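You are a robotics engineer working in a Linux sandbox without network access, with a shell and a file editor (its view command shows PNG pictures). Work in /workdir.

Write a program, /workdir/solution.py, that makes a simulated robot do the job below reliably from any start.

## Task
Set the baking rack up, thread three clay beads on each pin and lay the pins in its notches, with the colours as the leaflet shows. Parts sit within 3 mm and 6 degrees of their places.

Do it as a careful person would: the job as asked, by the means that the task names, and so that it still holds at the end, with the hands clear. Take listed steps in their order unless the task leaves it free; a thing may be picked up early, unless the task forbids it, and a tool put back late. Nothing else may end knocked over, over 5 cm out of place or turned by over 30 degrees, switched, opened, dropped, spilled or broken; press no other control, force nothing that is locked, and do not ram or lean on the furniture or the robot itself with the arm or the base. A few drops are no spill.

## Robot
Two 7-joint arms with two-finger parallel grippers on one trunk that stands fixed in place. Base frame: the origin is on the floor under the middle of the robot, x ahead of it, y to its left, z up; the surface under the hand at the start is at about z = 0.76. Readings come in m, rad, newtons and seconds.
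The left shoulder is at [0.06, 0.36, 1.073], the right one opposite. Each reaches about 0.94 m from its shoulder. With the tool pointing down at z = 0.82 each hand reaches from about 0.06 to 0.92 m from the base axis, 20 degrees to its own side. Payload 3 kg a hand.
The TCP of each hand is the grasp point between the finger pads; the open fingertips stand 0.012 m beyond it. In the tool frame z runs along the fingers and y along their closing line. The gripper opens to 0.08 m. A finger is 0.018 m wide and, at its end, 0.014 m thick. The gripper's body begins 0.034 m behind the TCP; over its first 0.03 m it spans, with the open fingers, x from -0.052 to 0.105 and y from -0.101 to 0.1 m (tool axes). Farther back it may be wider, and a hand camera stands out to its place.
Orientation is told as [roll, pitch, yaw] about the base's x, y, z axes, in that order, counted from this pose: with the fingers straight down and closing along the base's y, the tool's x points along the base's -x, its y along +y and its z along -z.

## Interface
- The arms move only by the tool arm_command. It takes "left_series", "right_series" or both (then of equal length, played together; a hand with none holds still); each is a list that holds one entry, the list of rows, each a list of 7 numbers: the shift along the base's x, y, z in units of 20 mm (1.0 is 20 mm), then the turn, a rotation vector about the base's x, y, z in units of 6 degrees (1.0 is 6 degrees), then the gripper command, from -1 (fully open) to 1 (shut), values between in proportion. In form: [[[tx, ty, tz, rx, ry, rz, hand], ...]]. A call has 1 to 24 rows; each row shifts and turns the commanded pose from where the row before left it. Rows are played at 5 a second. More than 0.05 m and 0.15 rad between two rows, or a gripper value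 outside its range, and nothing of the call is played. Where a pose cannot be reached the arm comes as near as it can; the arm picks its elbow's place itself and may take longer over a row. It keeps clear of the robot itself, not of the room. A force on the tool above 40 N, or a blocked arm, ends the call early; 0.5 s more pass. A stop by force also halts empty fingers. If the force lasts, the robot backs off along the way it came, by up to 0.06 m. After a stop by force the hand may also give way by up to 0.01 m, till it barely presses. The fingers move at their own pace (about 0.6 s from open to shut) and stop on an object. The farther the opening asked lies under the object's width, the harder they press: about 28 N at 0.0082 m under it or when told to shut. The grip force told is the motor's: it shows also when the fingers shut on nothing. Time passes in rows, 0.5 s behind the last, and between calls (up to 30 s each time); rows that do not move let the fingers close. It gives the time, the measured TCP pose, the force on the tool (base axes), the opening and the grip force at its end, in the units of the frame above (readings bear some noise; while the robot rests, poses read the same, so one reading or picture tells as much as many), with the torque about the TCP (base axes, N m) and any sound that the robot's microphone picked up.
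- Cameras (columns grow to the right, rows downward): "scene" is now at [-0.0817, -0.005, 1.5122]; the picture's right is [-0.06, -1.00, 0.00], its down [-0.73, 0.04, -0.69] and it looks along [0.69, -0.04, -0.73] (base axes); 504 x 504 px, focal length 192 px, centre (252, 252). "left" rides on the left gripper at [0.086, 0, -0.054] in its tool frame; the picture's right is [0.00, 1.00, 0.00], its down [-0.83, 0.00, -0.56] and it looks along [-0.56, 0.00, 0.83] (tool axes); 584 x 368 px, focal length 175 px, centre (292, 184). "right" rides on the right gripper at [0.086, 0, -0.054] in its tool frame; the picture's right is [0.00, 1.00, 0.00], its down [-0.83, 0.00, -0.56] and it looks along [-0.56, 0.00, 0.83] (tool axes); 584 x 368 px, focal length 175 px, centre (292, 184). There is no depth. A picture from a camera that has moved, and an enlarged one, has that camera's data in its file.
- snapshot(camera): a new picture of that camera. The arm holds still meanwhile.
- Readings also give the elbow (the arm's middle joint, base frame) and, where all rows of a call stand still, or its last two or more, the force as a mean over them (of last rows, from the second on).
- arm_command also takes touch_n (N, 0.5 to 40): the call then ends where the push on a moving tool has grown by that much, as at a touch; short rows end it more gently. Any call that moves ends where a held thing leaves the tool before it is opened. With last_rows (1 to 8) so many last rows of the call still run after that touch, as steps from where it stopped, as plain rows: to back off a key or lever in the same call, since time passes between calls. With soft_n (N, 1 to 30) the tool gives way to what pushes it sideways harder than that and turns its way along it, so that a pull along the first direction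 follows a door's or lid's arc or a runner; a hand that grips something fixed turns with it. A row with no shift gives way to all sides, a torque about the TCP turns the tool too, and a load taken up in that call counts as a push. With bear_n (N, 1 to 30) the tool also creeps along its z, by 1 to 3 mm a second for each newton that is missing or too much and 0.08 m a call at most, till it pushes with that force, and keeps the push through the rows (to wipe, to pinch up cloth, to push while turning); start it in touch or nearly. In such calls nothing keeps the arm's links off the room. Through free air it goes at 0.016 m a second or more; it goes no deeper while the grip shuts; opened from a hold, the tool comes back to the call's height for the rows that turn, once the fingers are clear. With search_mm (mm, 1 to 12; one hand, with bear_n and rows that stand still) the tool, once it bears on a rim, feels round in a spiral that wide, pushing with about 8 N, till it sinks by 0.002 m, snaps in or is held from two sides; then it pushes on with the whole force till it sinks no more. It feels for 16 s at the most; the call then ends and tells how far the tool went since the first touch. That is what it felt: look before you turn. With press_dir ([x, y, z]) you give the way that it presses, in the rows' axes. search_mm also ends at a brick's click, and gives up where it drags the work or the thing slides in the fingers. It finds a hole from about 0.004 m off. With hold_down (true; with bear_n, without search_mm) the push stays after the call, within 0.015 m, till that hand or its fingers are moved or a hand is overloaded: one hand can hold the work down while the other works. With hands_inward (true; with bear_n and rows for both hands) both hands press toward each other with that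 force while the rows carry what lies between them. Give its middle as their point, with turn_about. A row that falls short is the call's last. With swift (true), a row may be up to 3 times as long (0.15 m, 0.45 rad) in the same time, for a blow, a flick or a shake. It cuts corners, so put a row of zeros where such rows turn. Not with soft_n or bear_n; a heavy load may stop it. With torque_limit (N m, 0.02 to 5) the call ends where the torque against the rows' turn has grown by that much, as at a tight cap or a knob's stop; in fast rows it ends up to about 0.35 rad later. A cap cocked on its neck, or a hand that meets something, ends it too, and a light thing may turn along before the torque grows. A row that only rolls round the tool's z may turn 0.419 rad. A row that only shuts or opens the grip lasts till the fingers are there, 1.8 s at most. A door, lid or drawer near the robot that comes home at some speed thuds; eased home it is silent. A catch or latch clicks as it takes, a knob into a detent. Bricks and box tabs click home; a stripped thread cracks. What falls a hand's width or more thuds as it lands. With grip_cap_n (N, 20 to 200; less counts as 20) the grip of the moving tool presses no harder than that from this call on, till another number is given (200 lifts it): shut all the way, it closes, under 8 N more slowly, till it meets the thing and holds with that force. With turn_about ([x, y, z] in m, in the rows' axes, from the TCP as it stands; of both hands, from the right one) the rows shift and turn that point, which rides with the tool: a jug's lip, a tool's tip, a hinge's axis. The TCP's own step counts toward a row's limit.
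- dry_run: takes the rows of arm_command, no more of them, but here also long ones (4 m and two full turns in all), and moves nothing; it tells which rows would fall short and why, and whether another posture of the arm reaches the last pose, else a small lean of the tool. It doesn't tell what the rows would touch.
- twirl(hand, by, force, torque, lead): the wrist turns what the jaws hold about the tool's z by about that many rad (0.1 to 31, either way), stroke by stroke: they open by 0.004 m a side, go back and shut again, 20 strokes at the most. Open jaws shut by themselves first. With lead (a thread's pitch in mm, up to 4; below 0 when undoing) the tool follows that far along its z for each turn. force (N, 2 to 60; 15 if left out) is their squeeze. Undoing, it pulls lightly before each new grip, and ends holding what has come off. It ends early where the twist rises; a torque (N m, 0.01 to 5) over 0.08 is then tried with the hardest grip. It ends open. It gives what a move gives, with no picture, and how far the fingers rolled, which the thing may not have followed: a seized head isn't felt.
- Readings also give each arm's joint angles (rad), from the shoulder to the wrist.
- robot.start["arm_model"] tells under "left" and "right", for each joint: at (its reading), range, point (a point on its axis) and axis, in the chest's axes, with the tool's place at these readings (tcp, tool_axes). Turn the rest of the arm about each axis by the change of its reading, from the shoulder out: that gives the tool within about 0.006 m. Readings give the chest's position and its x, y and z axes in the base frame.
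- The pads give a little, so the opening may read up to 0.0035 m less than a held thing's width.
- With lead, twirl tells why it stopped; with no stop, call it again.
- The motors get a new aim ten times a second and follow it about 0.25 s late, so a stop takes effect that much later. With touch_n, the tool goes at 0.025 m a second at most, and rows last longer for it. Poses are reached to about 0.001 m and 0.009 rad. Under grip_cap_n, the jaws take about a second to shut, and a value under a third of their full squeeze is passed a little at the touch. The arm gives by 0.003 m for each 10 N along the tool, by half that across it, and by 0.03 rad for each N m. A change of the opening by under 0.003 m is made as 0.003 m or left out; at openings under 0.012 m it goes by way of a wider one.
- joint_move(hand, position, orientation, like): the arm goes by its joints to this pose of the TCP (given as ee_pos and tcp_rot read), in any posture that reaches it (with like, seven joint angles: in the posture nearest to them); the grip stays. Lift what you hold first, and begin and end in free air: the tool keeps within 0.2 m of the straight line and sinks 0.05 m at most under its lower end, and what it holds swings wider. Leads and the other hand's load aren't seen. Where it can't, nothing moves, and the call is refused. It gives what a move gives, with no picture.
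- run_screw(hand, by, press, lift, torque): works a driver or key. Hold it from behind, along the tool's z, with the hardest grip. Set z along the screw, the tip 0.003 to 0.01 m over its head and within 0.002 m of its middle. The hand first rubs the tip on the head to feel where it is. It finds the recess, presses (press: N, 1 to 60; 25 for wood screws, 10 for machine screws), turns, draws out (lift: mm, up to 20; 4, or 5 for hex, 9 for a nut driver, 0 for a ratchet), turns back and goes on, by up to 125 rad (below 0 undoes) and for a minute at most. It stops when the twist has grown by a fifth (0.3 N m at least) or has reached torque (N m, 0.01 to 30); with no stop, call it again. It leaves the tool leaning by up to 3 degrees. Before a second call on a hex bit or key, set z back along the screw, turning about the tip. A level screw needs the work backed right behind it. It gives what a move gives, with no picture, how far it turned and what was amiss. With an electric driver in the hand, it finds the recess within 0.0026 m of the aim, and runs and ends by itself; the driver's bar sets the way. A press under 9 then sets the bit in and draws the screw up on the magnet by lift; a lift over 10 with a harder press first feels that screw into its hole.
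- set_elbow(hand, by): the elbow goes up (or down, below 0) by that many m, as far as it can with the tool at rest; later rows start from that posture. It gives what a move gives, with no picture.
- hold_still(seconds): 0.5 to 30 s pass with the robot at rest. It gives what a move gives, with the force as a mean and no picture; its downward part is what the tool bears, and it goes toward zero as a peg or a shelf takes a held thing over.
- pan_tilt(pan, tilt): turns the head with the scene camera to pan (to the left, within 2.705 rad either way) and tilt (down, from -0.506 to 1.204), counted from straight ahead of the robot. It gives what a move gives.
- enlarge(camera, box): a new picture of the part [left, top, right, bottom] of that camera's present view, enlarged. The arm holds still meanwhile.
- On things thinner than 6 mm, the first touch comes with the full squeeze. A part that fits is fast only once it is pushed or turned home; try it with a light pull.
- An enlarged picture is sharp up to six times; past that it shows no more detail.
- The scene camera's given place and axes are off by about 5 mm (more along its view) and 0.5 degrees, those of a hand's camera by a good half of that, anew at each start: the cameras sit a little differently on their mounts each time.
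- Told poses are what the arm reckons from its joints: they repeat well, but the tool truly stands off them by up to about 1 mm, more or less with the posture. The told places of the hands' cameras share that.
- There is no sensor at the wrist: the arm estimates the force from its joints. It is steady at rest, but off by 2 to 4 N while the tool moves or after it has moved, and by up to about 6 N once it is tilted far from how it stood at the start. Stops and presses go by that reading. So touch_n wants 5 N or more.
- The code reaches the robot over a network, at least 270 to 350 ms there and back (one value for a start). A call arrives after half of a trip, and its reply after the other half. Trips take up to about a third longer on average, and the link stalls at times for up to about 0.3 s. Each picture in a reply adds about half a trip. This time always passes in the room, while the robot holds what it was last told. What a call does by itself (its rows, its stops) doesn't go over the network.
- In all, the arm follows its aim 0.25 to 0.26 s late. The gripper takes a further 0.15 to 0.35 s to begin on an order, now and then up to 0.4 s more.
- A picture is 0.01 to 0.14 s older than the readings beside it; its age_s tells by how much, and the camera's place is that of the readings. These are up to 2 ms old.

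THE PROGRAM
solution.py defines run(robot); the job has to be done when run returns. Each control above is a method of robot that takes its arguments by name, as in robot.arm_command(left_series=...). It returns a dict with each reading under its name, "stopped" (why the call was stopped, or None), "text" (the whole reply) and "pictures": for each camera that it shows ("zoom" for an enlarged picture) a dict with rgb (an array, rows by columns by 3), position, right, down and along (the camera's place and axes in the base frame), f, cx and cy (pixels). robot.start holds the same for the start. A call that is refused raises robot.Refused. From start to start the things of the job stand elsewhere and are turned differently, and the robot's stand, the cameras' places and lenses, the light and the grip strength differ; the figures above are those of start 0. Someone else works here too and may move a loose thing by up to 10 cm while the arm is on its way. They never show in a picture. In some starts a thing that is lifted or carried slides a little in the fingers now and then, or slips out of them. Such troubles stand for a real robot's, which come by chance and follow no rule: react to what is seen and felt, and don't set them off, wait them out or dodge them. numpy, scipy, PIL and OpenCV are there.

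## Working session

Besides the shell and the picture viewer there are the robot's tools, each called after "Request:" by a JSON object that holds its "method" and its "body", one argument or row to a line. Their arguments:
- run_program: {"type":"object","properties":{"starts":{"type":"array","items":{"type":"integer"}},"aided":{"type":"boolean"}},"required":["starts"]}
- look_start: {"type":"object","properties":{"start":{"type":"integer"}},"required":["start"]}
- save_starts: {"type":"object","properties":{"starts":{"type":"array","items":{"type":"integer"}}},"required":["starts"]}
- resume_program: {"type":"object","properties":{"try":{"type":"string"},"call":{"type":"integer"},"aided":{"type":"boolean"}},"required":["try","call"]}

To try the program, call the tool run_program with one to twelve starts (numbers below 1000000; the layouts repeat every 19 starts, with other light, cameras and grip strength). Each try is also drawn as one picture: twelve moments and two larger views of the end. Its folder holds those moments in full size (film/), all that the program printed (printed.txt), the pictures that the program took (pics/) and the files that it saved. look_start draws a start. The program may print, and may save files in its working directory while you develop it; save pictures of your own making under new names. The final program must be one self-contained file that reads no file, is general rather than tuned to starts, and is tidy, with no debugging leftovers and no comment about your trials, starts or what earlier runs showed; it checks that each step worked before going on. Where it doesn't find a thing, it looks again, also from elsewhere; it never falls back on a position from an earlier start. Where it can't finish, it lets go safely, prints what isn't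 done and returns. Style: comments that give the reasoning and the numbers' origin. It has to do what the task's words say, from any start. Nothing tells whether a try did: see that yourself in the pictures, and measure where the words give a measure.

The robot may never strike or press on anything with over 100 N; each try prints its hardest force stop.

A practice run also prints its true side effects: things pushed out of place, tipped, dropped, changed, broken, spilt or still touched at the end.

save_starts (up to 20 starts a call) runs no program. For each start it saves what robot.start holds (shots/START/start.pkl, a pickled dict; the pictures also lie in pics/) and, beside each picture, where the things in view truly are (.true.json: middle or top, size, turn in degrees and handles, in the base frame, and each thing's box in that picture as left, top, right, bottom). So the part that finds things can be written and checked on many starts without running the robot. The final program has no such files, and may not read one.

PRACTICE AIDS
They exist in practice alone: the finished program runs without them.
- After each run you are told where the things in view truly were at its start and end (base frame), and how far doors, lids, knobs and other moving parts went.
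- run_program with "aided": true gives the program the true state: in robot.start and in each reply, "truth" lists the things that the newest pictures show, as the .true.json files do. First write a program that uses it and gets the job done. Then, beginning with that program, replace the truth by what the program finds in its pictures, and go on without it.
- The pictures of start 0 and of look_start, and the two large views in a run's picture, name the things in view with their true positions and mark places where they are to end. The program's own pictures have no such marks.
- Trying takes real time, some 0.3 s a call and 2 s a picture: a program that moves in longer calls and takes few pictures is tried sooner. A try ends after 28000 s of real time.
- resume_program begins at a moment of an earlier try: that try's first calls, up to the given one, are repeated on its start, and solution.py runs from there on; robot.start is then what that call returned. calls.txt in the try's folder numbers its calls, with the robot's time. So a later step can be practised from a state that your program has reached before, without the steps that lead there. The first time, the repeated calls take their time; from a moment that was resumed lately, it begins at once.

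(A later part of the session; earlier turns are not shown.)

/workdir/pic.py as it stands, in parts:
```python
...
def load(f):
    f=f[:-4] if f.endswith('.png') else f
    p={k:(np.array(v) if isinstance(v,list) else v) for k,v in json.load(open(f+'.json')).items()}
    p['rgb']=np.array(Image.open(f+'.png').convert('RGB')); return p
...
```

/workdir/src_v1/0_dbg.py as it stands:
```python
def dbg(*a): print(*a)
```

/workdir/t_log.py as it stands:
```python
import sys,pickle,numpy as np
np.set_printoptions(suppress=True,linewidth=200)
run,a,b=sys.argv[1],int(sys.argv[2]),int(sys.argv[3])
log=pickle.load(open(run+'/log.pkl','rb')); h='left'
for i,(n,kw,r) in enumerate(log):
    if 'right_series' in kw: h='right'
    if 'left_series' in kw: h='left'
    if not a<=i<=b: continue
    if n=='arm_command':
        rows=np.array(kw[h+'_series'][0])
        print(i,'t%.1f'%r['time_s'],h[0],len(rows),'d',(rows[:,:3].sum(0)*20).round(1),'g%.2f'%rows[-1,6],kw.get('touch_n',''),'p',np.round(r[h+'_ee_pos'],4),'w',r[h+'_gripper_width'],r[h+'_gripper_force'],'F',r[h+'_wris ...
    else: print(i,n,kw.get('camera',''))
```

Request:
{"method": "run_program", "body": {
  "starts": [0,2,3,5],
  "aided": true
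}}

```text
start 0: the program ran to its end; ended at 968 s after 516 calls; force stops 0; side effects: none; picture: runs/019_start0/film.png
truly, at the start (base frame, m): notched rack side middle [0.813, 0.198, 0.797], turned -135.0 degrees; notched rack side middle [0.785, 0.17, 0.797], turned -135.0 degrees; bead pin middle [0.686, 0.163, 0.835], turned -135.0 degrees; clay bead middle [0.407, -0.013, 0.779], turned -52.0 degrees; clay bead middle [0.459, 0.106, 0.77], turned -134.0 degrees; clay bead middle [0.573, 0.172, 0.779], turned -41.0 degrees; bead pin middle [0.732, 0.117, 0.835], turned -135.0 degrees; clay bead middle [0.513, -0.226, 0.779], turned 22.0 degrees; clay bead middle [0.39, -0.24, 0.77], turned -61.0 degrees; clay bead middle [0.43, -0.072, 0.779], turned -17.0 degrees; bead pin middle [0.778, 0.071, 0.835], turned -135.0 degrees; clay bead middle [0.51, 0.148, 0.77], turned -9.0 degrees; clay bead middle [0.598, -0.094, 0.779], turned 1.0 degrees; clay bead middle [0.527, -0.169, 0.779], turned 157.0 degrees; baking rack base middle [0.651, 0.0, 0.776], turned -135.0 degrees; bead board middle [0.622, 0.028, 0.775], turned -135.0 degrees
truly, at the end (base frame, m): notched rack side middle [0.678, 0.028, 0.797], turned -135.0 degrees; notched rack side middle [0.623, -0.028, 0.797], turned -135.0 degrees; bead pin middle [0.686, 0.163, 0.835], turned -135.0 degrees; clay bead middle [0.779, 0.071, 0.813], turned 8.0 degrees; clay bead middle [0.778, 0.07, 0.833], turned 66.0 degrees; clay bead middle [0.777, 0.071, 0.853], turned -86.0 degrees; bead pin middle [0.732, 0.117, 0.835], turned -135.0 degrees; clay bead middle [0.732, 0.117, 0.813], turned -25.0 degrees; clay bead middle [0.732, 0.118, 0.833], turned 172.0 degrees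; clay bead middle [0.732, 0.117, 0.853], turned 27.0 degrees; bead pin middle [0.778, 0.071, 0.835], turned -135.0 degrees; clay bead middle [0.685, 0.163, 0.813], turned 157.0 degrees; clay bead middle [0.685, 0.162, 0.833], turned -39.0 degrees; clay bead middle [0.527, -0.169, 0.779], turned 157.0 degrees; bead board middle [0.622, 0.028, 0.775], turned -135.0 degrees; baking rack base middle [0.651, 0.0, 0.776], turned -135.0 degrees
Trying again: bead 3 of the near pin is not to be found.
Trying again: bead 3 of the near pin is not to be found.
Trying again: bead 3 of the near pin is not to be found.
Trying again: the left hand stopped: the pose is out of reach.
Trying again: bead 3 of the near pin is not to be found.
Trying again: bead 3 of the near pin is not to be found.
Trying again: the left hand stopped: the pose is out of reach.
Trying again: bead 3 of the near pin is not to be found.
Trying again: bead 3 of the near pin is not to be found.
n.py", line 1685, in run
    Job(robot).do()
    ~~~~~~~~~~~~~^^
  File "solution.py", line 1678, in do
    self.insist(self.thread, bead)
    ~~~~~~~~~~~^^^^^^^^^^^^^^^^^^^
  File "solution.py", line 1668, in insist
    raise Trouble("a step keeps failing")
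<run_path>.Trouble: a step keeps failing

start 2: the program ran to its end; ended at 573 s after 294 calls; force stops 0; side effects: none; picture: runs/019_start2/film.png
truly, at the start (base frame, m): notched rack side middle [0.485, 0.615, 0.797], turned -90.0 degrees; notched rack side middle [0.485, 0.575, 0.797], turned -90.0 degrees; bead pin middle [0.42, 0.5, 0.835], turned -90.0 degrees; clay bead middle [0.362, 0.432, 0.779], turned 54.0 degrees; clay bead middle [0.422, 0.273, 0.779], turned 84.0 degrees; clay bead middle [0.306, 0.272, 0.77], turned 167.0 degrees; bead pin middle [0.485, 0.5, 0.835], turned -90.0 degrees; clay bead middle [0.361, 0.309, 0.779], turned 23.0 degrees; clay bead middle [0.5, 0.114, 0.779], turned -38.0 degrees; clay bead middle [0.59, 0.07, 0.779], turned 62.0 degrees; bead pin middle [0.55, 0.5, 0.835], turned -90.0 degrees; clay bead middle [0.544, 0.461, 0.779], turned 144.0 degrees; clay bead middle [0.445, 0.098, 0.779], turned -109.0 degrees; clay bead middle [0.497, 0.065, 0.779], turned 75.0 degrees; bead board middle [0.47, 0.36, 0.775], turned -90.0 degrees; baking rack base middle [0.51, 0.36, 0.776], turned -90.0 degrees
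truly, at the end (base frame, m): notched rack side middle [0.51, 0.399, 0.797], turned -90.0 degrees; notched rack side middle [0.51, 0.321, 0.797], turned -90.0 degrees; bead pin middle [0.42, 0.5, 0.835], turned -90.0 degrees; clay bead middle [0.55, 0.501, 0.813], turned 97.0 degrees; clay bead middle [0.55, 0.5, 0.833], turned 53.0 degrees; clay bead middle [0.55, 0.501, 0.853], turned -144.0 degrees; bead pin middle [0.485, 0.5, 0.835], turned -90.0 degrees; clay bead middle [0.486, 0.5, 0.813], turned -67.0 degrees; clay bead middle [0.486, 0.5, 0.833], turned -122.0 degrees; clay bead middle [0.486, 0.501, 0.853], turned 12.0 degrees; bead pin middle [0.55, 0.5, 0.835], turned -91.0 degrees; clay bead middle [0.544, 0.461, 0.779], turned 144.0 degrees; clay bead middle [0.445, 0.098, 0.779], turned -109.0 degrees; clay bead middle [0.497, 0.065, 0.779], turned 75.0 degrees; baking rack base middle [0.51, 0.36, 0.776], turned -90.0 degrees; bead board middle [0.47, 0.36, 0.775], turned -90.0 degrees
Trying again: bead 2 of the middle pin is no longer as it was.
Trying again: bead 1 of the near pin is not to be found.
Trying again: no hand can get at bead 1 of the near pin.
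Trying again: no hand can get at bead 1 of the near pin.
Trying again: no hand can get at bead 1 of the near pin.
Trying again: no hand can get at bead 1 of the near pin.
Trying again: no hand can get at bead 1 of the near pin.
Trying again: no hand can get at bead 1 of the near pin.
Trying again: no hand can get at bead 1 of the near pin.
Trying again: no hand can get at bead 1 of the near pin.
n.py", line 1685, in run
    Job(robot).do()
    ~~~~~~~~~~~~~^^
  File "solution.py", line 1678, in do
    self.insist(self.thread, bead)
    ~~~~~~~~~~~^^^^^^^^^^^^^^^^^^^
  File "solution.py", line 1668, in insist
    raise Trouble("a step keeps failing")
<run_path>.Trouble: a step keeps failing

start 3: the program ran to its end; ended at 1114 s after 559 calls; force stops 0; side effects: none; picture: runs/019_start3/film.png
truly, at the start (base frame, m): notched rack side middle [0.884, 0.198, 0.797], turned -135.0 degrees; notched rack side middle [0.856, 0.17, 0.797], turned -135.0 degrees; bead pin middle [0.757, 0.163, 0.835], turned -135.0 degrees; clay bead middle [0.797, 0.171, 0.779], turned 51.0 degrees; clay bead middle [0.622, 0.05, 0.779], turned 28.0 degrees; clay bead middle [0.359, -0.135, 0.77], turned 168.0 degrees; bead pin middle [0.803, 0.117, 0.835], turned -135.0 degrees; clay bead middle [0.487, -0.237, 0.77], turned -97.0 degrees; clay bead middle [0.405, -0.013, 0.77], turned 55.0 degrees; clay bead middle [0.535, -0.073, 0.779], turned -9.0 degrees; bead pin middle [0.849, 0.071, 0.835], turned -135.0 degrees; clay bead middle [0.71, 0.129, 0.779], turned 24.0 degrees; clay bead middle [0.518, 0.101, 0.77], turned -168.0 degrees; clay bead middle [0.541, 0.036, 0.779], turned -5.0 degrees; baking rack base middle [0.721, 0.0, 0.776], turned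 -135.0 degrees; bead rack leaflet middle [0.867, -0.204, 0.893], turned -132.0 degrees
truly, at the end (base frame, m): notched rack side middle [0.748, 0.027, 0.797], turned -135.0 degrees; notched rack side middle [0.693, -0.028, 0.797], turned -135.0 degrees; bead pin middle [0.693, 0.028, 0.809], turned 135.0 degrees; clay bead middle [0.763, -0.015, 0.809], turned 134.0 degrees; clay bead middle [0.749, -0.029, 0.809], turned -46.0 degrees; clay bead middle [0.735, -0.043, 0.809], turned -46.0 degrees; bead pin middle [0.72, 0.0, 0.809], turned 135.0 degrees; clay bead middle [0.734, 0.013, 0.809], turned 135.0 degrees; clay bead middle [0.719, -0.001, 0.809], turned -45.0 degrees; clay bead middle [0.705, -0.015, 0.809], turned -45.0 degrees; bead pin middle [0.748, -0.03, 0.809], turned 134.0 degrees; clay bead middle [0.706, 0.041, 0.809], turned -45.0 degrees; clay bead middle [0.692, 0.027, 0.809], turned -45.0 degrees; clay bead middle [0.678, 0.013, 0.809], turned -45.0 degrees
Trying again: the side does not go into its slot.
Trying again: the side does not go into its slot.
Trying again: the fingers met something on their way down.
Trying again: the fingers met something on their way down.

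start 5: the program ran to its end; ended at 217 s after 104 calls; force stops 0; side effects: none; picture: runs/019_start5/film.png
truly, at the start (base frame, m): notched rack side middle [0.435, 0.665, 0.797], turned -90.0 degrees; notched rack side middle [0.435, 0.625, 0.797], turned -90.0 degrees; bead pin middle [0.37, 0.55, 0.835], turned -90.0 degrees; clay bead middle [0.494, 0.177, 0.779], turned -9.0 degrees; clay bead middle [0.315, 0.407, 0.779], turned 110.0 degrees; clay bead middle [0.461, 0.593, 0.779], turned -153.0 degrees; bead pin middle [0.435, 0.55, 0.835], turned -90.0 degrees; clay bead middle [0.275, 0.074, 0.77], turned 76.0 degrees; clay bead middle [0.612, 0.16, 0.77], turned 151.0 degrees; clay bead middle [0.354, 0.224, 0.779], turned 23.0 degrees; bead pin middle [0.5, 0.55, 0.835], turned -90.0 degrees; clay bead middle [0.284, 0.449, 0.779], turned 171.0 degrees; clay bead middle [0.503, 0.118, 0.779], turned -32.0 degrees; clay bead middle [0.297, 0.189, 0.779], turned -101.0 degrees; baking rack base middle [0.46, 0.41, 0.776], turned -90.0 degrees; bead board middle [0.42, 0.41, 0.775], turned -90.0 degrees
truly, at the end (base frame, m): notched rack side middle [0.46, 0.448, 0.797], turned -90.0 degrees; notched rack side middle [0.46, 0.371, 0.797], turned -90.0 degrees; bead pin middle [0.37, 0.55, 0.835], turned -90.0 degrees; clay bead middle [0.5, 0.549, 0.813], turned -55.0 degrees; clay bead middle [0.315, 0.407, 0.779], turned 110.0 degrees; clay bead middle [0.461, 0.593, 0.779], turned -153.0 degrees; bead pin middle [0.435, 0.55, 0.835], turned -90.0 degrees; clay bead middle [0.275, 0.074, 0.77], turned 76.0 degrees; clay bead middle [0.612, 0.16, 0.77], turned 151.0 degrees; clay bead middle [0.354, 0.224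, 0.779], turned 23.0 degrees; bead pin middle [0.5, 0.55, 0.835], turned -90.0 degrees; clay bead middle [0.284, 0.449, 0.779], turned 171.0 degrees; clay bead middle [0.503, 0.118, 0.779], turned -32.0 degrees; clay bead middle [0.297, 0.189, 0.779], turned -101.0 degrees; bead board middle [0.42, 0.41, 0.775], turned -90.0 degrees; baking rack base middle [0.46, 0.41, 0.776], turned -90.0 degrees
Trying again: the right hand stopped: the pose is out of reach.
Trying again: the right hand stopped: the pose is out of reach.
Trying again: the right hand stopped: the pose is out of reach.
Trying again: the right hand stopped: the pose is out of reach.
Trying again: the right hand stopped: the pose is out of reach.
Trying again: the right hand stopped: the pose is out of reach.
Trying again: the right hand stopped: the pose is out of reach.
Trying again: the right hand stopped: the pose is out of reach.
Trying again: the right hand stopped: the pose is out of reach.
n.py", line 1685, in run
    Job(robot).do()
    ~~~~~~~~~~~~~^^
  File "solution.py", line 1678, in do
    self.insist(self.thread, bead)
    ~~~~~~~~~~~^^^^^^^^^^^^^^^^^^^
  File "solution.py", line 1668, in insist
    raise Trouble("a step keeps failing")
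<run_path>.Trouble: a step keeps failing
```

```bash
cd /workdir; for s in 0 2 3 5; do echo "== $s"; grep -v "fit\|  in hand\|  thread\|^  File\|^    \|^bead" runs/019_start$s/dbg.txt | cut -c1-150 | uniq | head -90; done
```

```text
== 0
  side 0 at [-0.5 -0.6  0. ] [ 0.2  0.4 -0.2]
side 0 left 0 [ 39. -32.  20.]
  base [0.4 0.4 0.3]
  insert 0.0 False [-0.5  0.2 -0.5] [0.2 0.2 0. ]
  side 0 at [ 0.7  0.6 -0.7] [-0.1  0.1 -0. ]
  side 1 at [-0.6 -0.9  0.5] [ 0.3  0.3 -0.2]
side 1 left 0 [-38.   7.  20.]
  base [ 0.  -0.1  0.3]
  insert 0.0 False [ 0.1 -0.1  0.3] [-1.5 -0.5  3.2]
  side 1 at [ 0.5 -0.5 -0.7] [-0.3 -0.3 -0.1]
 0.8 0.7 0.5 0.9 0.3 0.9 0.6 1.1 0.4] 0.89
 0.8 0.7 1.4 0.6 0.6 0.7 1.8 0.8 0.5] 0.89
 0.8 0.6 0.6 0.8 0.7 1.1 0.6 1.  0.3] 0.94
 0.9 0.5 0.5 0.9 0.4 0.9 0.6 0.9 0.4] 0.86
 0.7 0.7 0.6 0.5 0.6 0.3 1.5 0.5 0.4] 0.64
STOP call 180 stopped in row 5 (left hand): the force on the tool changed by as much as was asked; the c
 0.9 0.5 0.8 0.9 0.8 0.9 1.6 0.4 0.4] 0.67
STOP call 191 stopped in row 5 (left hand): the force on the tool changed by as much as was asked; the c
 0.8 0.2 0.7 0.8 0.7 0.7 1.6 0.5 0.6] 0.89
 0.7 0.8 0.6 0.7 0.6 0.9 0.6 1.1 0.4] 0.86
shift bead 1 of the near pin left
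STOP call 245 stopped in row 11 (left hand): the force on the tool changed by as much as was asked; the 
 0.8 0.4 1.6 0.5 0.4 0.4 1.5 0.7 0.5] 0.78
 0.8 1.2 0.6 0.8 0.4 0.9 0.6 1.2 0.3] 0.89
TROUBLE bead 3 of the near pin is not to be found 629.4 [-0.221 -0.203  0.198]
TROUBLE bead 3 of the near pin is not to be found 680.1 [-0.222 -0.204  0.197]
TROUBLE bead 3 of the near pin is not to be found 730.4 [-0.223 -0.205  0.197]
TROUBLE the left hand stopped: the pose is out of reach 735.7 [0.352 0.052 0.19 ]
TROUBLE bead 3 of the near pin is not to be found 782.7 [-0.221 -0.203  0.196]
TROUBLE bead 3 of the near pin is not to be found 832.9 [-0.222 -0.204  0.196]
TROUBLE the left hand stopped: the pose is out of reach 869.2 [ 0.246 -0.168  0.196]
TROUBLE bead 3 of the near pin is not to be found 917.2 [-0.221 -0.202  0.197]
TROUBLE bead 3 of the near pin is not to be found 967.6 [-0.222 -0.203  0.196]
Traceback (most recent call last):
<run_path>.Trouble: a step keeps failing

== 2
  side 0 at [ 1.1 -1.8 -1.1] [-0.4  0.2 -0.1]
side 0 left 0 [ 39. -32.  20.]
  base [ 0.4 -1.4  1. ]
  insert 0.0 False [ 0.3  0.  -0.4] [ 0.9 -1.7  1.5]
  side 0 at [ 0.2 -0.6 -0.3] [-0.2  1.2  0.3]
  side 1 at [ 0.8 -1.9 -0.7] [-0.4 -0.  -0.1]
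side 1 left 0 [-39.   8.  20.]
  base [ 0.6 -1.2  0.6]
  insert 0.0 False [-0.2  0.2 -1.1] [ 0.  -0.1  2.2]
  side 1 at [ 0.7 -0.7 -0.7] [ 0.  -0.5  0.4]
 0.7 0.5 0.7 0.5 0.2 0.8 0.5 0.5 0.5] 0.97
 0.5 0.6 0.5 0.8 0.2 0.6 0.4 0.7 0.5] 0.72
 1.  0.5 0.5 1.1 0.3 0.9 1.  0.9 0.4] 0.57
 1.1 0.3 1.1 1.  0.3 0.9 1.  1.  0.5] 0.43
TROUBLE bead 2 of the middle pin is no longer as it was 346.0 [ 0.246 -0.009  0.046]
 0.8 0.3 0.5 0.7 0.3 0.6 0.7 0.6 0.5] 0.58
STOP call 194 stopped in row 5 (left hand): the force on the tool changed by as much as was asked; the c
 0.5 0.9 0.6 0.8 0.4 0.6 0.6 0.8 0.4] 0.64
 0.9 1.2 0.6 1.  0.2 0.9 0.7 1.2 0.4] 0.82
TROUBLE bead 1 of the near pin is not to be found 525.9 [-0.243 -0.166  0.198]
TROUBLE no hand can get at bead 1 of the near pin 544.5 [-0.095  0.039  0.107]
TROUBLE no hand can get at bead 1 of the near pin 548.4 [-0.092  0.039  0.11 ]
TROUBLE no hand can get at bead 1 of the near pin 552.3 [-0.092  0.039  0.11 ]
TROUBLE no hand can get at bead 1 of the near pin 556.3 [-0.092  0.039  0.11 ]
TROUBLE no hand can get at bead 1 of the near pin 560.3 [-0.092  0.039  0.11 ]
TROUBLE no hand can get at bead 1 of the near pin 564.1 [-0.092  0.039  0.11 ]
TROUBLE no hand can get at bead 1 of the near pin 568.2 [-0.092  0.039  0.11 ]
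TROUBLE no hand can get at bead 1 of the near pin 572.2 [-0.092  0.039  0.11 ]
Traceback (most recent call last):
<run_path>.Trouble: a step keeps failing

== 3
  side 0 at [-0.8  0.6 -0. ] [ 0.1 -0.3  0. ]
side 0 left 0 [ 39. -32.  20.]
  base [0.  0.4 0.1]
STOP call 37 stopped in row 10 (left hand): the force on the tool changed by as much as was asked; the 
  insert 0.0 True [-0.3  0.8 10.5] [-0.4  0.7  1. ]
STOP call 38 stopped in row 4 (left hand): the force on the tool changed by as much as was asked; the c
  insert 0.0 True [-0.3  0.8 10.5] [-0.1 -0.7 -0.5]
STOP call 43 stopped in row 4 (left hand): the force on the tool changed by as much as was asked; the c
  insert 0.004 True [-0.4  4.7 20.7] [-0.5  0.6  0.1]
STOP call 44 stopped in row 4 (left hand): the force on the tool changed by as much as was asked; the c
  insert 0.004 True [-0.4  5.2 20.6] [-1.3  0.7  0.7]
STOP call 49 stopped in row 4 (left hand): the force on the tool changed by as much as was asked; the c
  insert -0.004 True [-0.5 -3.3 21. ] [-1.2  0.3 -0.7]
STOP call 50 stopped in row 4 (left hand): the force on the tool changed by as much as was asked; the c
  insert -0.004 True [-0.4 -3.1 21. ] [-0.6  0.9  0.1]
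STOP call 56 stopped in row 4 (left hand): the force on the tool changed by as much as was asked; the c
  insert 0.008 True [-0.1  9.2 21.2] [ 0.7 -0.4  0.6]
STOP call 57 stopped in row 4 (left hand): the force on the tool changed by as much as was asked; the c
  insert 0.008 True [-0.2  9.  21.2] [1.3 1.1 0. ]
STOP call 63 stopped in row 4 (left hand): the force on the tool changed by as much as was asked; the c
  insert -0.008 True [ 0.6 -7.5 21.4] [0.7 1.  1.1]
STOP call 69 stopped in row 4 (left hand): the force on the tool changed by as much as was asked; the c
  insert 0.012 True [-0.1 12.5 21.5] [ 0.5  1.6 -0.4]
STOP call 73 stopped in row 4 (left hand): the force on the tool changed by as much as was asked; the c
  insert -0.012 True [  0.7 -11.5  21.5] [-1.4  0.9  2.2]
STOP call 74 stopped in row 4 (left hand): the force on the tool changed by as much as was asked; the c
  insert -0.012 True [  0.8 -11.7  21.5] [-2.1 -0.5  1.2]
TROUBLE the side does not go into its slot 150.4 [ 0.041 -0.043  0.051]
STOP call 78 stopped in row 5 (left hand): the force on the tool changed by as much as was asked; the c
  side 0 at [-0.5  1.6  0. ] [ 0.4 -0.1 -0.2]
side 0 left 0 [ 39. -32.  20.]
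  base [1.6 0.1 0.1]
  insert 0.0 False [-0.1  0.2 -0.1] [0.8 0.8 1. ]
  side 0 at [1.5 0.5 0.3] [-0.3  1.9 -0. ]
  side 1 at [-0.8  0.6  0.1] [ 0.1  0.  -0. ]
side 1 left 0 [-38. -52.  20.]
  base [0. 0. 0.]
STOP call 118 stopped in row 11 (left hand): the force on the tool changed by as much as was asked; the 
  insert 0.0 True [-0.5  0.4 10. ] [ 0.9 -0.7  0.1]
STOP call 119 stopped in row 4 (left hand): the force on the tool changed by as much as was asked; the c
  insert 0.0 True [0.1 0.  9.9] [-0.1  0.8  1.5]
STOP call 125 stopped in row 11 (left hand): the force on the tool changed by as much as was asked; the 
  insert 0.004 True [-0.4  4.6  9.8] [-0.4  1.1  1. ]
STOP call 126 stopped in row 4 (left hand): the force on the tool changed by as much as was asked; the c
  insert 0.004 True [-0.3  4.2  9.9] [-0.3  1.3  2.5]
STOP call 132 stopped in row 10 (left hand): the force on the tool changed by as much as was asked; the 
  insert -0.004 True [-0.1 -2.5  9.9] [0.3 1.7 1.9]
STOP call 133 stopped in row 4 (left hand): the force on the tool changed by as much as was asked; the c
  insert -0.004 True [-0.1 -2.5  9.9] [0.2 0.4 2.2]
STOP call 139 stopped in row 10 (left hand): the force on the tool changed by as much as was asked; the 
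  insert 0.008 True [-0.6  8.7  9.9] [0.9 2.1 0.5]
STOP call 140 stopped in row 4 (left hand): the force on the tool changed by as much as was asked; the c
  insert 0.008 True [-0.3  8.8  9.9] [0.6 2.  0.5]
STOP call 144 stopped in row 9 (left hand): the force on the tool changed by as much as was asked; the c
  insert -0.008 True [-0.  -7.6  9.9] [0.3 3.  2. ]
STOP call 145 stopped in row 4 (left hand): the force on the tool changed by as much as was asked; the c
  insert -0.008 True [ 0.1 -7.6  9.9] [0.7 3.9 1.9]
STOP call 150 stopped in row 10 (left hand): the force on the tool changed by as much as was asked; the 
  insert 0.012 True [-0.7 13.4 10. ] [0.  2.1 0.8]
STOP call 151 stopped in row 4 (left hand): the force on the tool changed by as much as was asked; the c
  insert 0.012 True [ 0.2 13.1  9.6] [-2.5  0.   1. ]
STOP call 155 stopped in row 9 (left hand): the force on the tool changed by as much as was asked; the c
  insert -0.012 True [ -0.  -12.4   9.8] [-0.7  1.5  1.3]
STOP call 156 stopped in row 4 (left hand): the force on the tool changed by as much as was asked; the c
  insert -0.012 True [ -0.1 -12.    9.8] [-0.7  1.7  0.3]
TROUBLE the side does not go into its slot 307.9 [-0.035 -0.064  0.039]
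  side 1 at [-0.9  0.5  0.4] [ 0.3  0.1 -0.2]
side 1 left 0 [-38. -52.  20.]
  base [0. 0. 0.]
STOP call 176 stopped in row 10 (left hand): the force on the tool changed by as much as was asked; the 
  insert 0.0 True [-0.4  0.8 10.2] [-0.1  1.2  0.6]
STOP call 177 stopped in row 4 (left hand): the force on the tool changed by as much as was asked; the c
  insert 0.0 True [-0.2  1.  10.2] [-0.5  1.6  1.4]
STOP call 181 stopped in row 10 (left hand): the force on the tool changed by as much as was asked; the 
  insert 0.004 True [ 0.1  4.3 10.1] [-0.2  0.5  0.7]
STOP call 182 stopped in row 4 (left hand): the force on the tool changed by as much as was asked; the c
  insert 0.004 True [-0.2  4.3 10.1] [0.3 1.3 2.5]
STOP call 187 stopped in row 10 (left hand): the force on the tool changed by as much as was asked; the 
  insert -0.004 True [-0. -4. 10.] [1.2 0.6 0.9]
STOP call 188 stopped in row 4 (left hand): the force on the tool changed by as much as was asked; the c
  insert -0.004 True [ 0.1 -3.8 10. ] [0.6 0.2 0.8]
STOP call 192 stopped in row 10 (left hand): the force on the tool changed by as much as was asked; the 
  insert 0.008 True [1.1 8.9 8.9] [-2.6 -0.4 -0.6]
  insert 0.008 False [0.7 9.1 2.4] [-3.4  0.1  5.6]
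  side 1 at [0.  9.6 5.7] [ 5.6  0.3 -0.1]
side 1 left 7 [-38.  -0.  20.]
  base [0. 0. 0.]
  insert 0.0 False [0.6 0.5 0.5] [-2.2 -0.2  1.3]
  side 1 at [ 0.  -0.1 -0.1] [0.1 0.4 0. ]
 1.2 0.9 0.7 1.1 0.3 0.8 1.1 0.9 0.3] 0.89
== 5
  side 0 at [ 0.4  1.5 -0.3] [ 0.  -0.2  0. ]
side 0 left 0 [ 38. -32.  20.]
  base [ 0.3  0.5 -0.4]
  insert 0.0 False [-0.2  0.8 -0. ] [0.  0.9 1.7]
  side 0 at [ 0.9  0.5 -0.4] [-0.3  0.4 -0.4]
  side 1 at [ 1.   1.4 -0.9] [-0.2 -0.1 -0.1]
side 1 left 0 [-38.   8.  20.]
  base [ 0.7  0.6 -0.2]
  insert 0.0 False [-0.2 -0.2 -0.5] [1.1 1.5 0.5]
  side 1 at [ 1.1 -0.2 -0.6] [ 0.1 -0.3  0.2]
 0.5 0.9 0.6 0.8 0.4 0.7 0.6 0.7 0.4] 0.81
TROUBLE the right hand stopped: the pose is out of reach 205.9 [ 0.391 -0.142  0.211]
TROUBLE the right hand stopped: the pose is out of reach 207.2 [ 0.391 -0.142  0.211]
TROUBLE the right hand stopped: the pose is out of reach 208.5 [ 0.391 -0.142  0.211]
TROUBLE the right hand stopped: the pose is out of reach 209.8 [ 0.391 -0.142  0.211]
TROUBLE the right hand stopped: the pose is out of reach 211.1 [ 0.391 -0.142  0.211]
TROUBLE the right hand stopped: the pose is out of reach 212.4 [ 0.391 -0.142  0.211]
TROUBLE the right hand stopped: the pose is out of reach 213.7 [ 0.391 -0.142  0.211]
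TROUBLE the right hand stopped: the pose is out of reach 215.0 [ 0.391 -0.142  0.211]
TROUBLE the right hand stopped: the pose is out of reach 216.3 [ 0.391 -0.142  0.211]
Traceback (most recent call last):
<run_path>.Trouble: a step keeps failing
```

```bash
cd /workdir && python t_log.py runs/019_start5 90 97 | cut -c1-200; python - <<'E'
import pickle,numpy as np
log=pickle.load(open('/workdir/runs/019_start5/log.pkl','rb'))
for i in (93,94,95,96,97):
    n,kw,r=log[i]; print(i,n,r['right_joint angles'],r['right_tcp_rot'],[l for l in r['text'].split('\n') if 'short' in l or 'reach' in l][:2])
print(log[0][2]['arm_model']['right']['range'])
log=pickle.load(open('/workdir/runs/019_start3/log.pkl','rb'))
for i in list(range(28,45))+list(range(112,121)):
    n,kw,r=log[i]
    T=[t for t in r.get('truth',[]) if 'side' in t['name']]
    print(i,n,r.get('left_ee_pos'),r.get('left_tcp_rot'),[(t['centre'],t['yaw'],t['tilt']) for t in T if abs(t['centre'][2]-.797)>.002], list(r['pictures']))
E
```

```text
90 t190.4 l 4 d [ 0.  0. 40.] g0.15  p [0.5004 0.55   0.9347] w 0.0338 0.0 F [0.5, 1.2, -0.1]  
91 t192.6 l 7 d [ 12.4  13.4 -11.4] g0.15  p [0.5125 0.5639 0.9236] w 0.0338 0.0 F [-0.3, 2.2, 1.4]  
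92 enlarge left
93 t199.0 l 24 d [-191.1    8.1  220. ] g0.15  p [0.3217 0.5732 1.1442] w 0.0338 0.1 F [0.3, 0.8, -0.4]  
94 t200.4 l 3 d [-8.3  0.4  9.6] g0.15  p [0.3138 0.5734 1.1538] w 0.0338 0.0 F [0.2, 0.6, 0.4]  
95 t204.9 r 24 d [   8.6  870.4 -234.1] g-1.00  p [0.3183 0.0185 0.9932] w 0.08 0.1 F [-0.1, 0.1, -1.1]  
96 t205.9 r 5 d [  1.1 113.5 -30.5] g-1.00  p [0.3182 0.019  0.9936] w 0.08 0.0 F [0.7, -0.2, -0.4]  
97 t207.2 r 14 d [   4.3  393.  -105.3] g-1.00  p [0.3182 0.019  0.9937] w 0.08 0.0 F [0.5, -0.4, -0.2]  
93 arm_command [-0.229, -0.798, -0.356, 2.52, -0.26, 1.393, 0.264] [-0.004, -0.001, -0.7] []
94 arm_command [-0.229, -0.798, -0.356, 2.52, -0.26, 1.393, 0.264] [-0.004, -0.001, -0.7] []
95 arm_command [0.293, -0.253, 0.709, 2.527, 0.091, 0.735, 0.89] [0.002, -0.127, 0.037] ['right hand out of reach, approached as far as the arm can: row 17 (row 17: the arm would meet the other arm; short by 0.015 m and 0.017 rad)']
96 arm_command [0.291, -0.251, 0.71, 2.525, 0.089, 0.735, 0.892] [0.002, -0.127, 0.037] ['right hand out of reach, approached as far as the arm can: row 1 (row 1: the arm would meet the other arm; short by 0.039 m and 0.052 rad)']
97 arm_command [0.291, -0.251, 0.71, 2.525, 0.089, 0.735, 0.892] [0.002, -0.127, 0.037] ['right hand out of reach, approached as far as the arm can: row 2 (row 2: the arm would meet the other arm; short by 0.037 m and 0.052 rad)']
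[[-2.86234, 2.86234], [-1.72788, 1.72788], [-2.86234, 2.86234], [0.10472, 3.03687], [-2.86234, 2.86234], [-0.57596, 3.12414], [-3.64774, 2.07694]]
28 arm_command [0.8339, 0.1931, 0.842] [0.0, -0.002, -0.784] [] []
29 arm_command [0.8327, 0.1929, 0.8421] [0.0, -0.002, -0.784] [] []
30 arm_command [0.8332, 0.1927, 0.802] [0.0, -0.002, -0.784] [] []
31 arm_command [0.8331, 0.1927, 0.8019] [0.0, -0.002, -0.784] [] []
32 arm_command [0.833, 0.1927, 0.8019] [0.0, -0.002, -0.784] [] []
33 arm_command [0.8325, 0.193, 0.8274] [0.0, 0.0, -0.784] [([0.855, 0.171, 0.812], -135.0, 0)] []
34 arm_command [0.6703, -0.0045, 0.8271] [0.0, 0.0, -0.784] [([0.693, -0.027, 0.812], -135.0, 0)] []
35 enlarge None None [([0.693, -0.027, 0.812], -135.0, 0)] ['zoom']
36 arm_command [0.6715, -0.0045, 0.8243] [0.0, 0.0, -0.784] [([0.694, -0.027, 0.809], -135.0, 0)] []
37 arm_command [0.6718, -0.0049, 0.8126] [0.0, -0.002, -0.784] [] []
38 arm_command [0.6718, -0.0049, 0.8126] [0.0, -0.003, -0.784] [] []
39 arm_command [0.6703, -0.0052, 0.8128] [0.003, -0.004, -0.782] [] []
40 arm_command [0.6696, -0.0064, 0.8217] [0.003, 0.002, -0.78] [([0.692, -0.028, 0.806], -135.0, 0)] []
41 arm_command [0.6731, -0.0075, 0.8247] [0.002, 0.002, -0.794] [([0.695, -0.03, 0.809], -136.0, 0)] []
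42 arm_command [0.6736, -0.007, 0.8242] [-0.003, -0.003, -0.785] [([0.696, -0.029, 0.809], -135.0, 0)] []
43 arm_command [0.6746, -0.0076, 0.8228] [-0.003, -0.003, -0.785] [([0.697, -0.03, 0.807], -135.0, 0)] []
44 arm_command [0.675, -0.0079, 0.8227] [-0.003, -0.005, -0.785] [([0.697, -0.03, 0.807], -135.0, 0)] []
112 arm_command [0.8473, 0.236, 0.827] [0.003, 0.0, -0.786] [([0.884, 0.199, 0.822], -135.0, 0)] []
113 arm_command [0.7115, 0.0649, 0.8268] [0.003, 0.0, -0.786] [([0.749, 0.028, 0.822], -135.0, 0)] []
114 enlarge None None [([0.749, 0.028, 0.822], -135.0, 0)] ['zoom']
115 arm_command [0.7105, 0.0638, 0.8243] [0.003, 0.0, -0.786] [([0.748, 0.027, 0.82], -135.0, 0)] []
116 arm_command [0.7117, 0.0645, 0.8239] [-0.009, 0.002, -0.786] [([0.749, 0.028, 0.819], -135.0, 1)] []
117 arm_command [0.7105, 0.0642, 0.8238] [0.003, 0.002, -0.785] [([0.748, 0.027, 0.819], -135.0, 0)] []
118 arm_command [0.7118, 0.0642, 0.8119] [0.003, 0.002, -0.785] [([0.749, 0.027, 0.807], -135.0, 0)] []
119 arm_command [0.7111, 0.0641, 0.8118] [0.003, 0.002, -0.785] [([0.748, 0.027, 0.807], -135.0, 0)] []
120 arm_command [0.7091, 0.0628, 0.8115] [-0.003, -0.004, -0.786] [([0.746, 0.026, 0.807], -135.0, 0)] []
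```

```bash
cd /workdir; ls; ls runs | tail -30; wc -l src/*.py; cat mk.sh; cat src/0_dbg.py; cat rec.py
```

```text
__pycache__
cal.pkl
cal2.pkl
dev.py
lib0.py
mk.sh
mont.py
pic.py
pics
rec.py
runs
shots
solution.py
src
src_v1
start0
t1.py
t_board.py
t_cal.py
t_col.py
t_fing.py
t_fing2.py
t_fing3.py
t_ik.py
t_leaf.py
t_log.py
t_m.py
t_m2.py
t_m3.py
t_shape.py
t_survey.py
tab.py
v
x_side.py
x_survey.py
x_thread.py
002_start1
003_start1
004_start1
005_start1
006_start1
007_start1
009_start1
010_start1
010_start20
010_start39
011_start20
011_start39
013_start15
013_start20
013_start6
014_start1
015_start0
015_start2
015_start3
015_start5
016_start1
017_start1
018_start1
018_start3
019_start0
019_start2
019_start3
019_start5
    4 src/0_dbg.py
  241 src/a_arm.py
  179 src/b_cam.py
   51 src/c_kit.py
  125 src/d_plan.py
   72 src/e_eye.py
  298 src/f_see.py
  262 src/g_job.py
  453 src/h_job.py
 1685 total
#!/bin/sh
cat src/[0a-h]_*.py "$@" rec.py > solution.py
_log = []
def dbg(*a):
    _log.append(' '.join(str(x) for x in a))
    if __name__ in ('dev', '__main__'): print(_log[-1])

import pickle as _pk, traceback as _tb
_job=run
class _Rec:
    def __init__(s,r):
        s._r=r; s.start=r.start; s.Refused=r.Refused; s.log=[]; s._add('start',{},r.start)
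    def _add(s,name,kw,rep):
        o={k:v for k,v in rep.items() if k!='pictures'}
        o['pictures']={c:{k:v for k,v in p.items() if k!='rgb'} for c,p in rep.get('pictures',{}).items()}
        s.log.append((name,kw,o))
    def __getattr__(s,n):
        def f(**kw):
            rep=getattr(s._r,n)(**kw); s._add(n,kw,rep)
            if rep.get('stopped') and 'touch' not in rep['stopped']: dbg('STOP call',len(s.log)-1,rep['stopped'][:90])
            return rep
        return f
def run(robot):
    r=_Rec(robot)
    try: _job(r)
    except Exception: dbg(_tb.format_exc()); print(_tb.format_exc()[-300:])
    finally: _pk.dump(r.log,open('log.pkl','wb')); open('dbg.txt','w').write('\n'.join(_log)+'\n')
```

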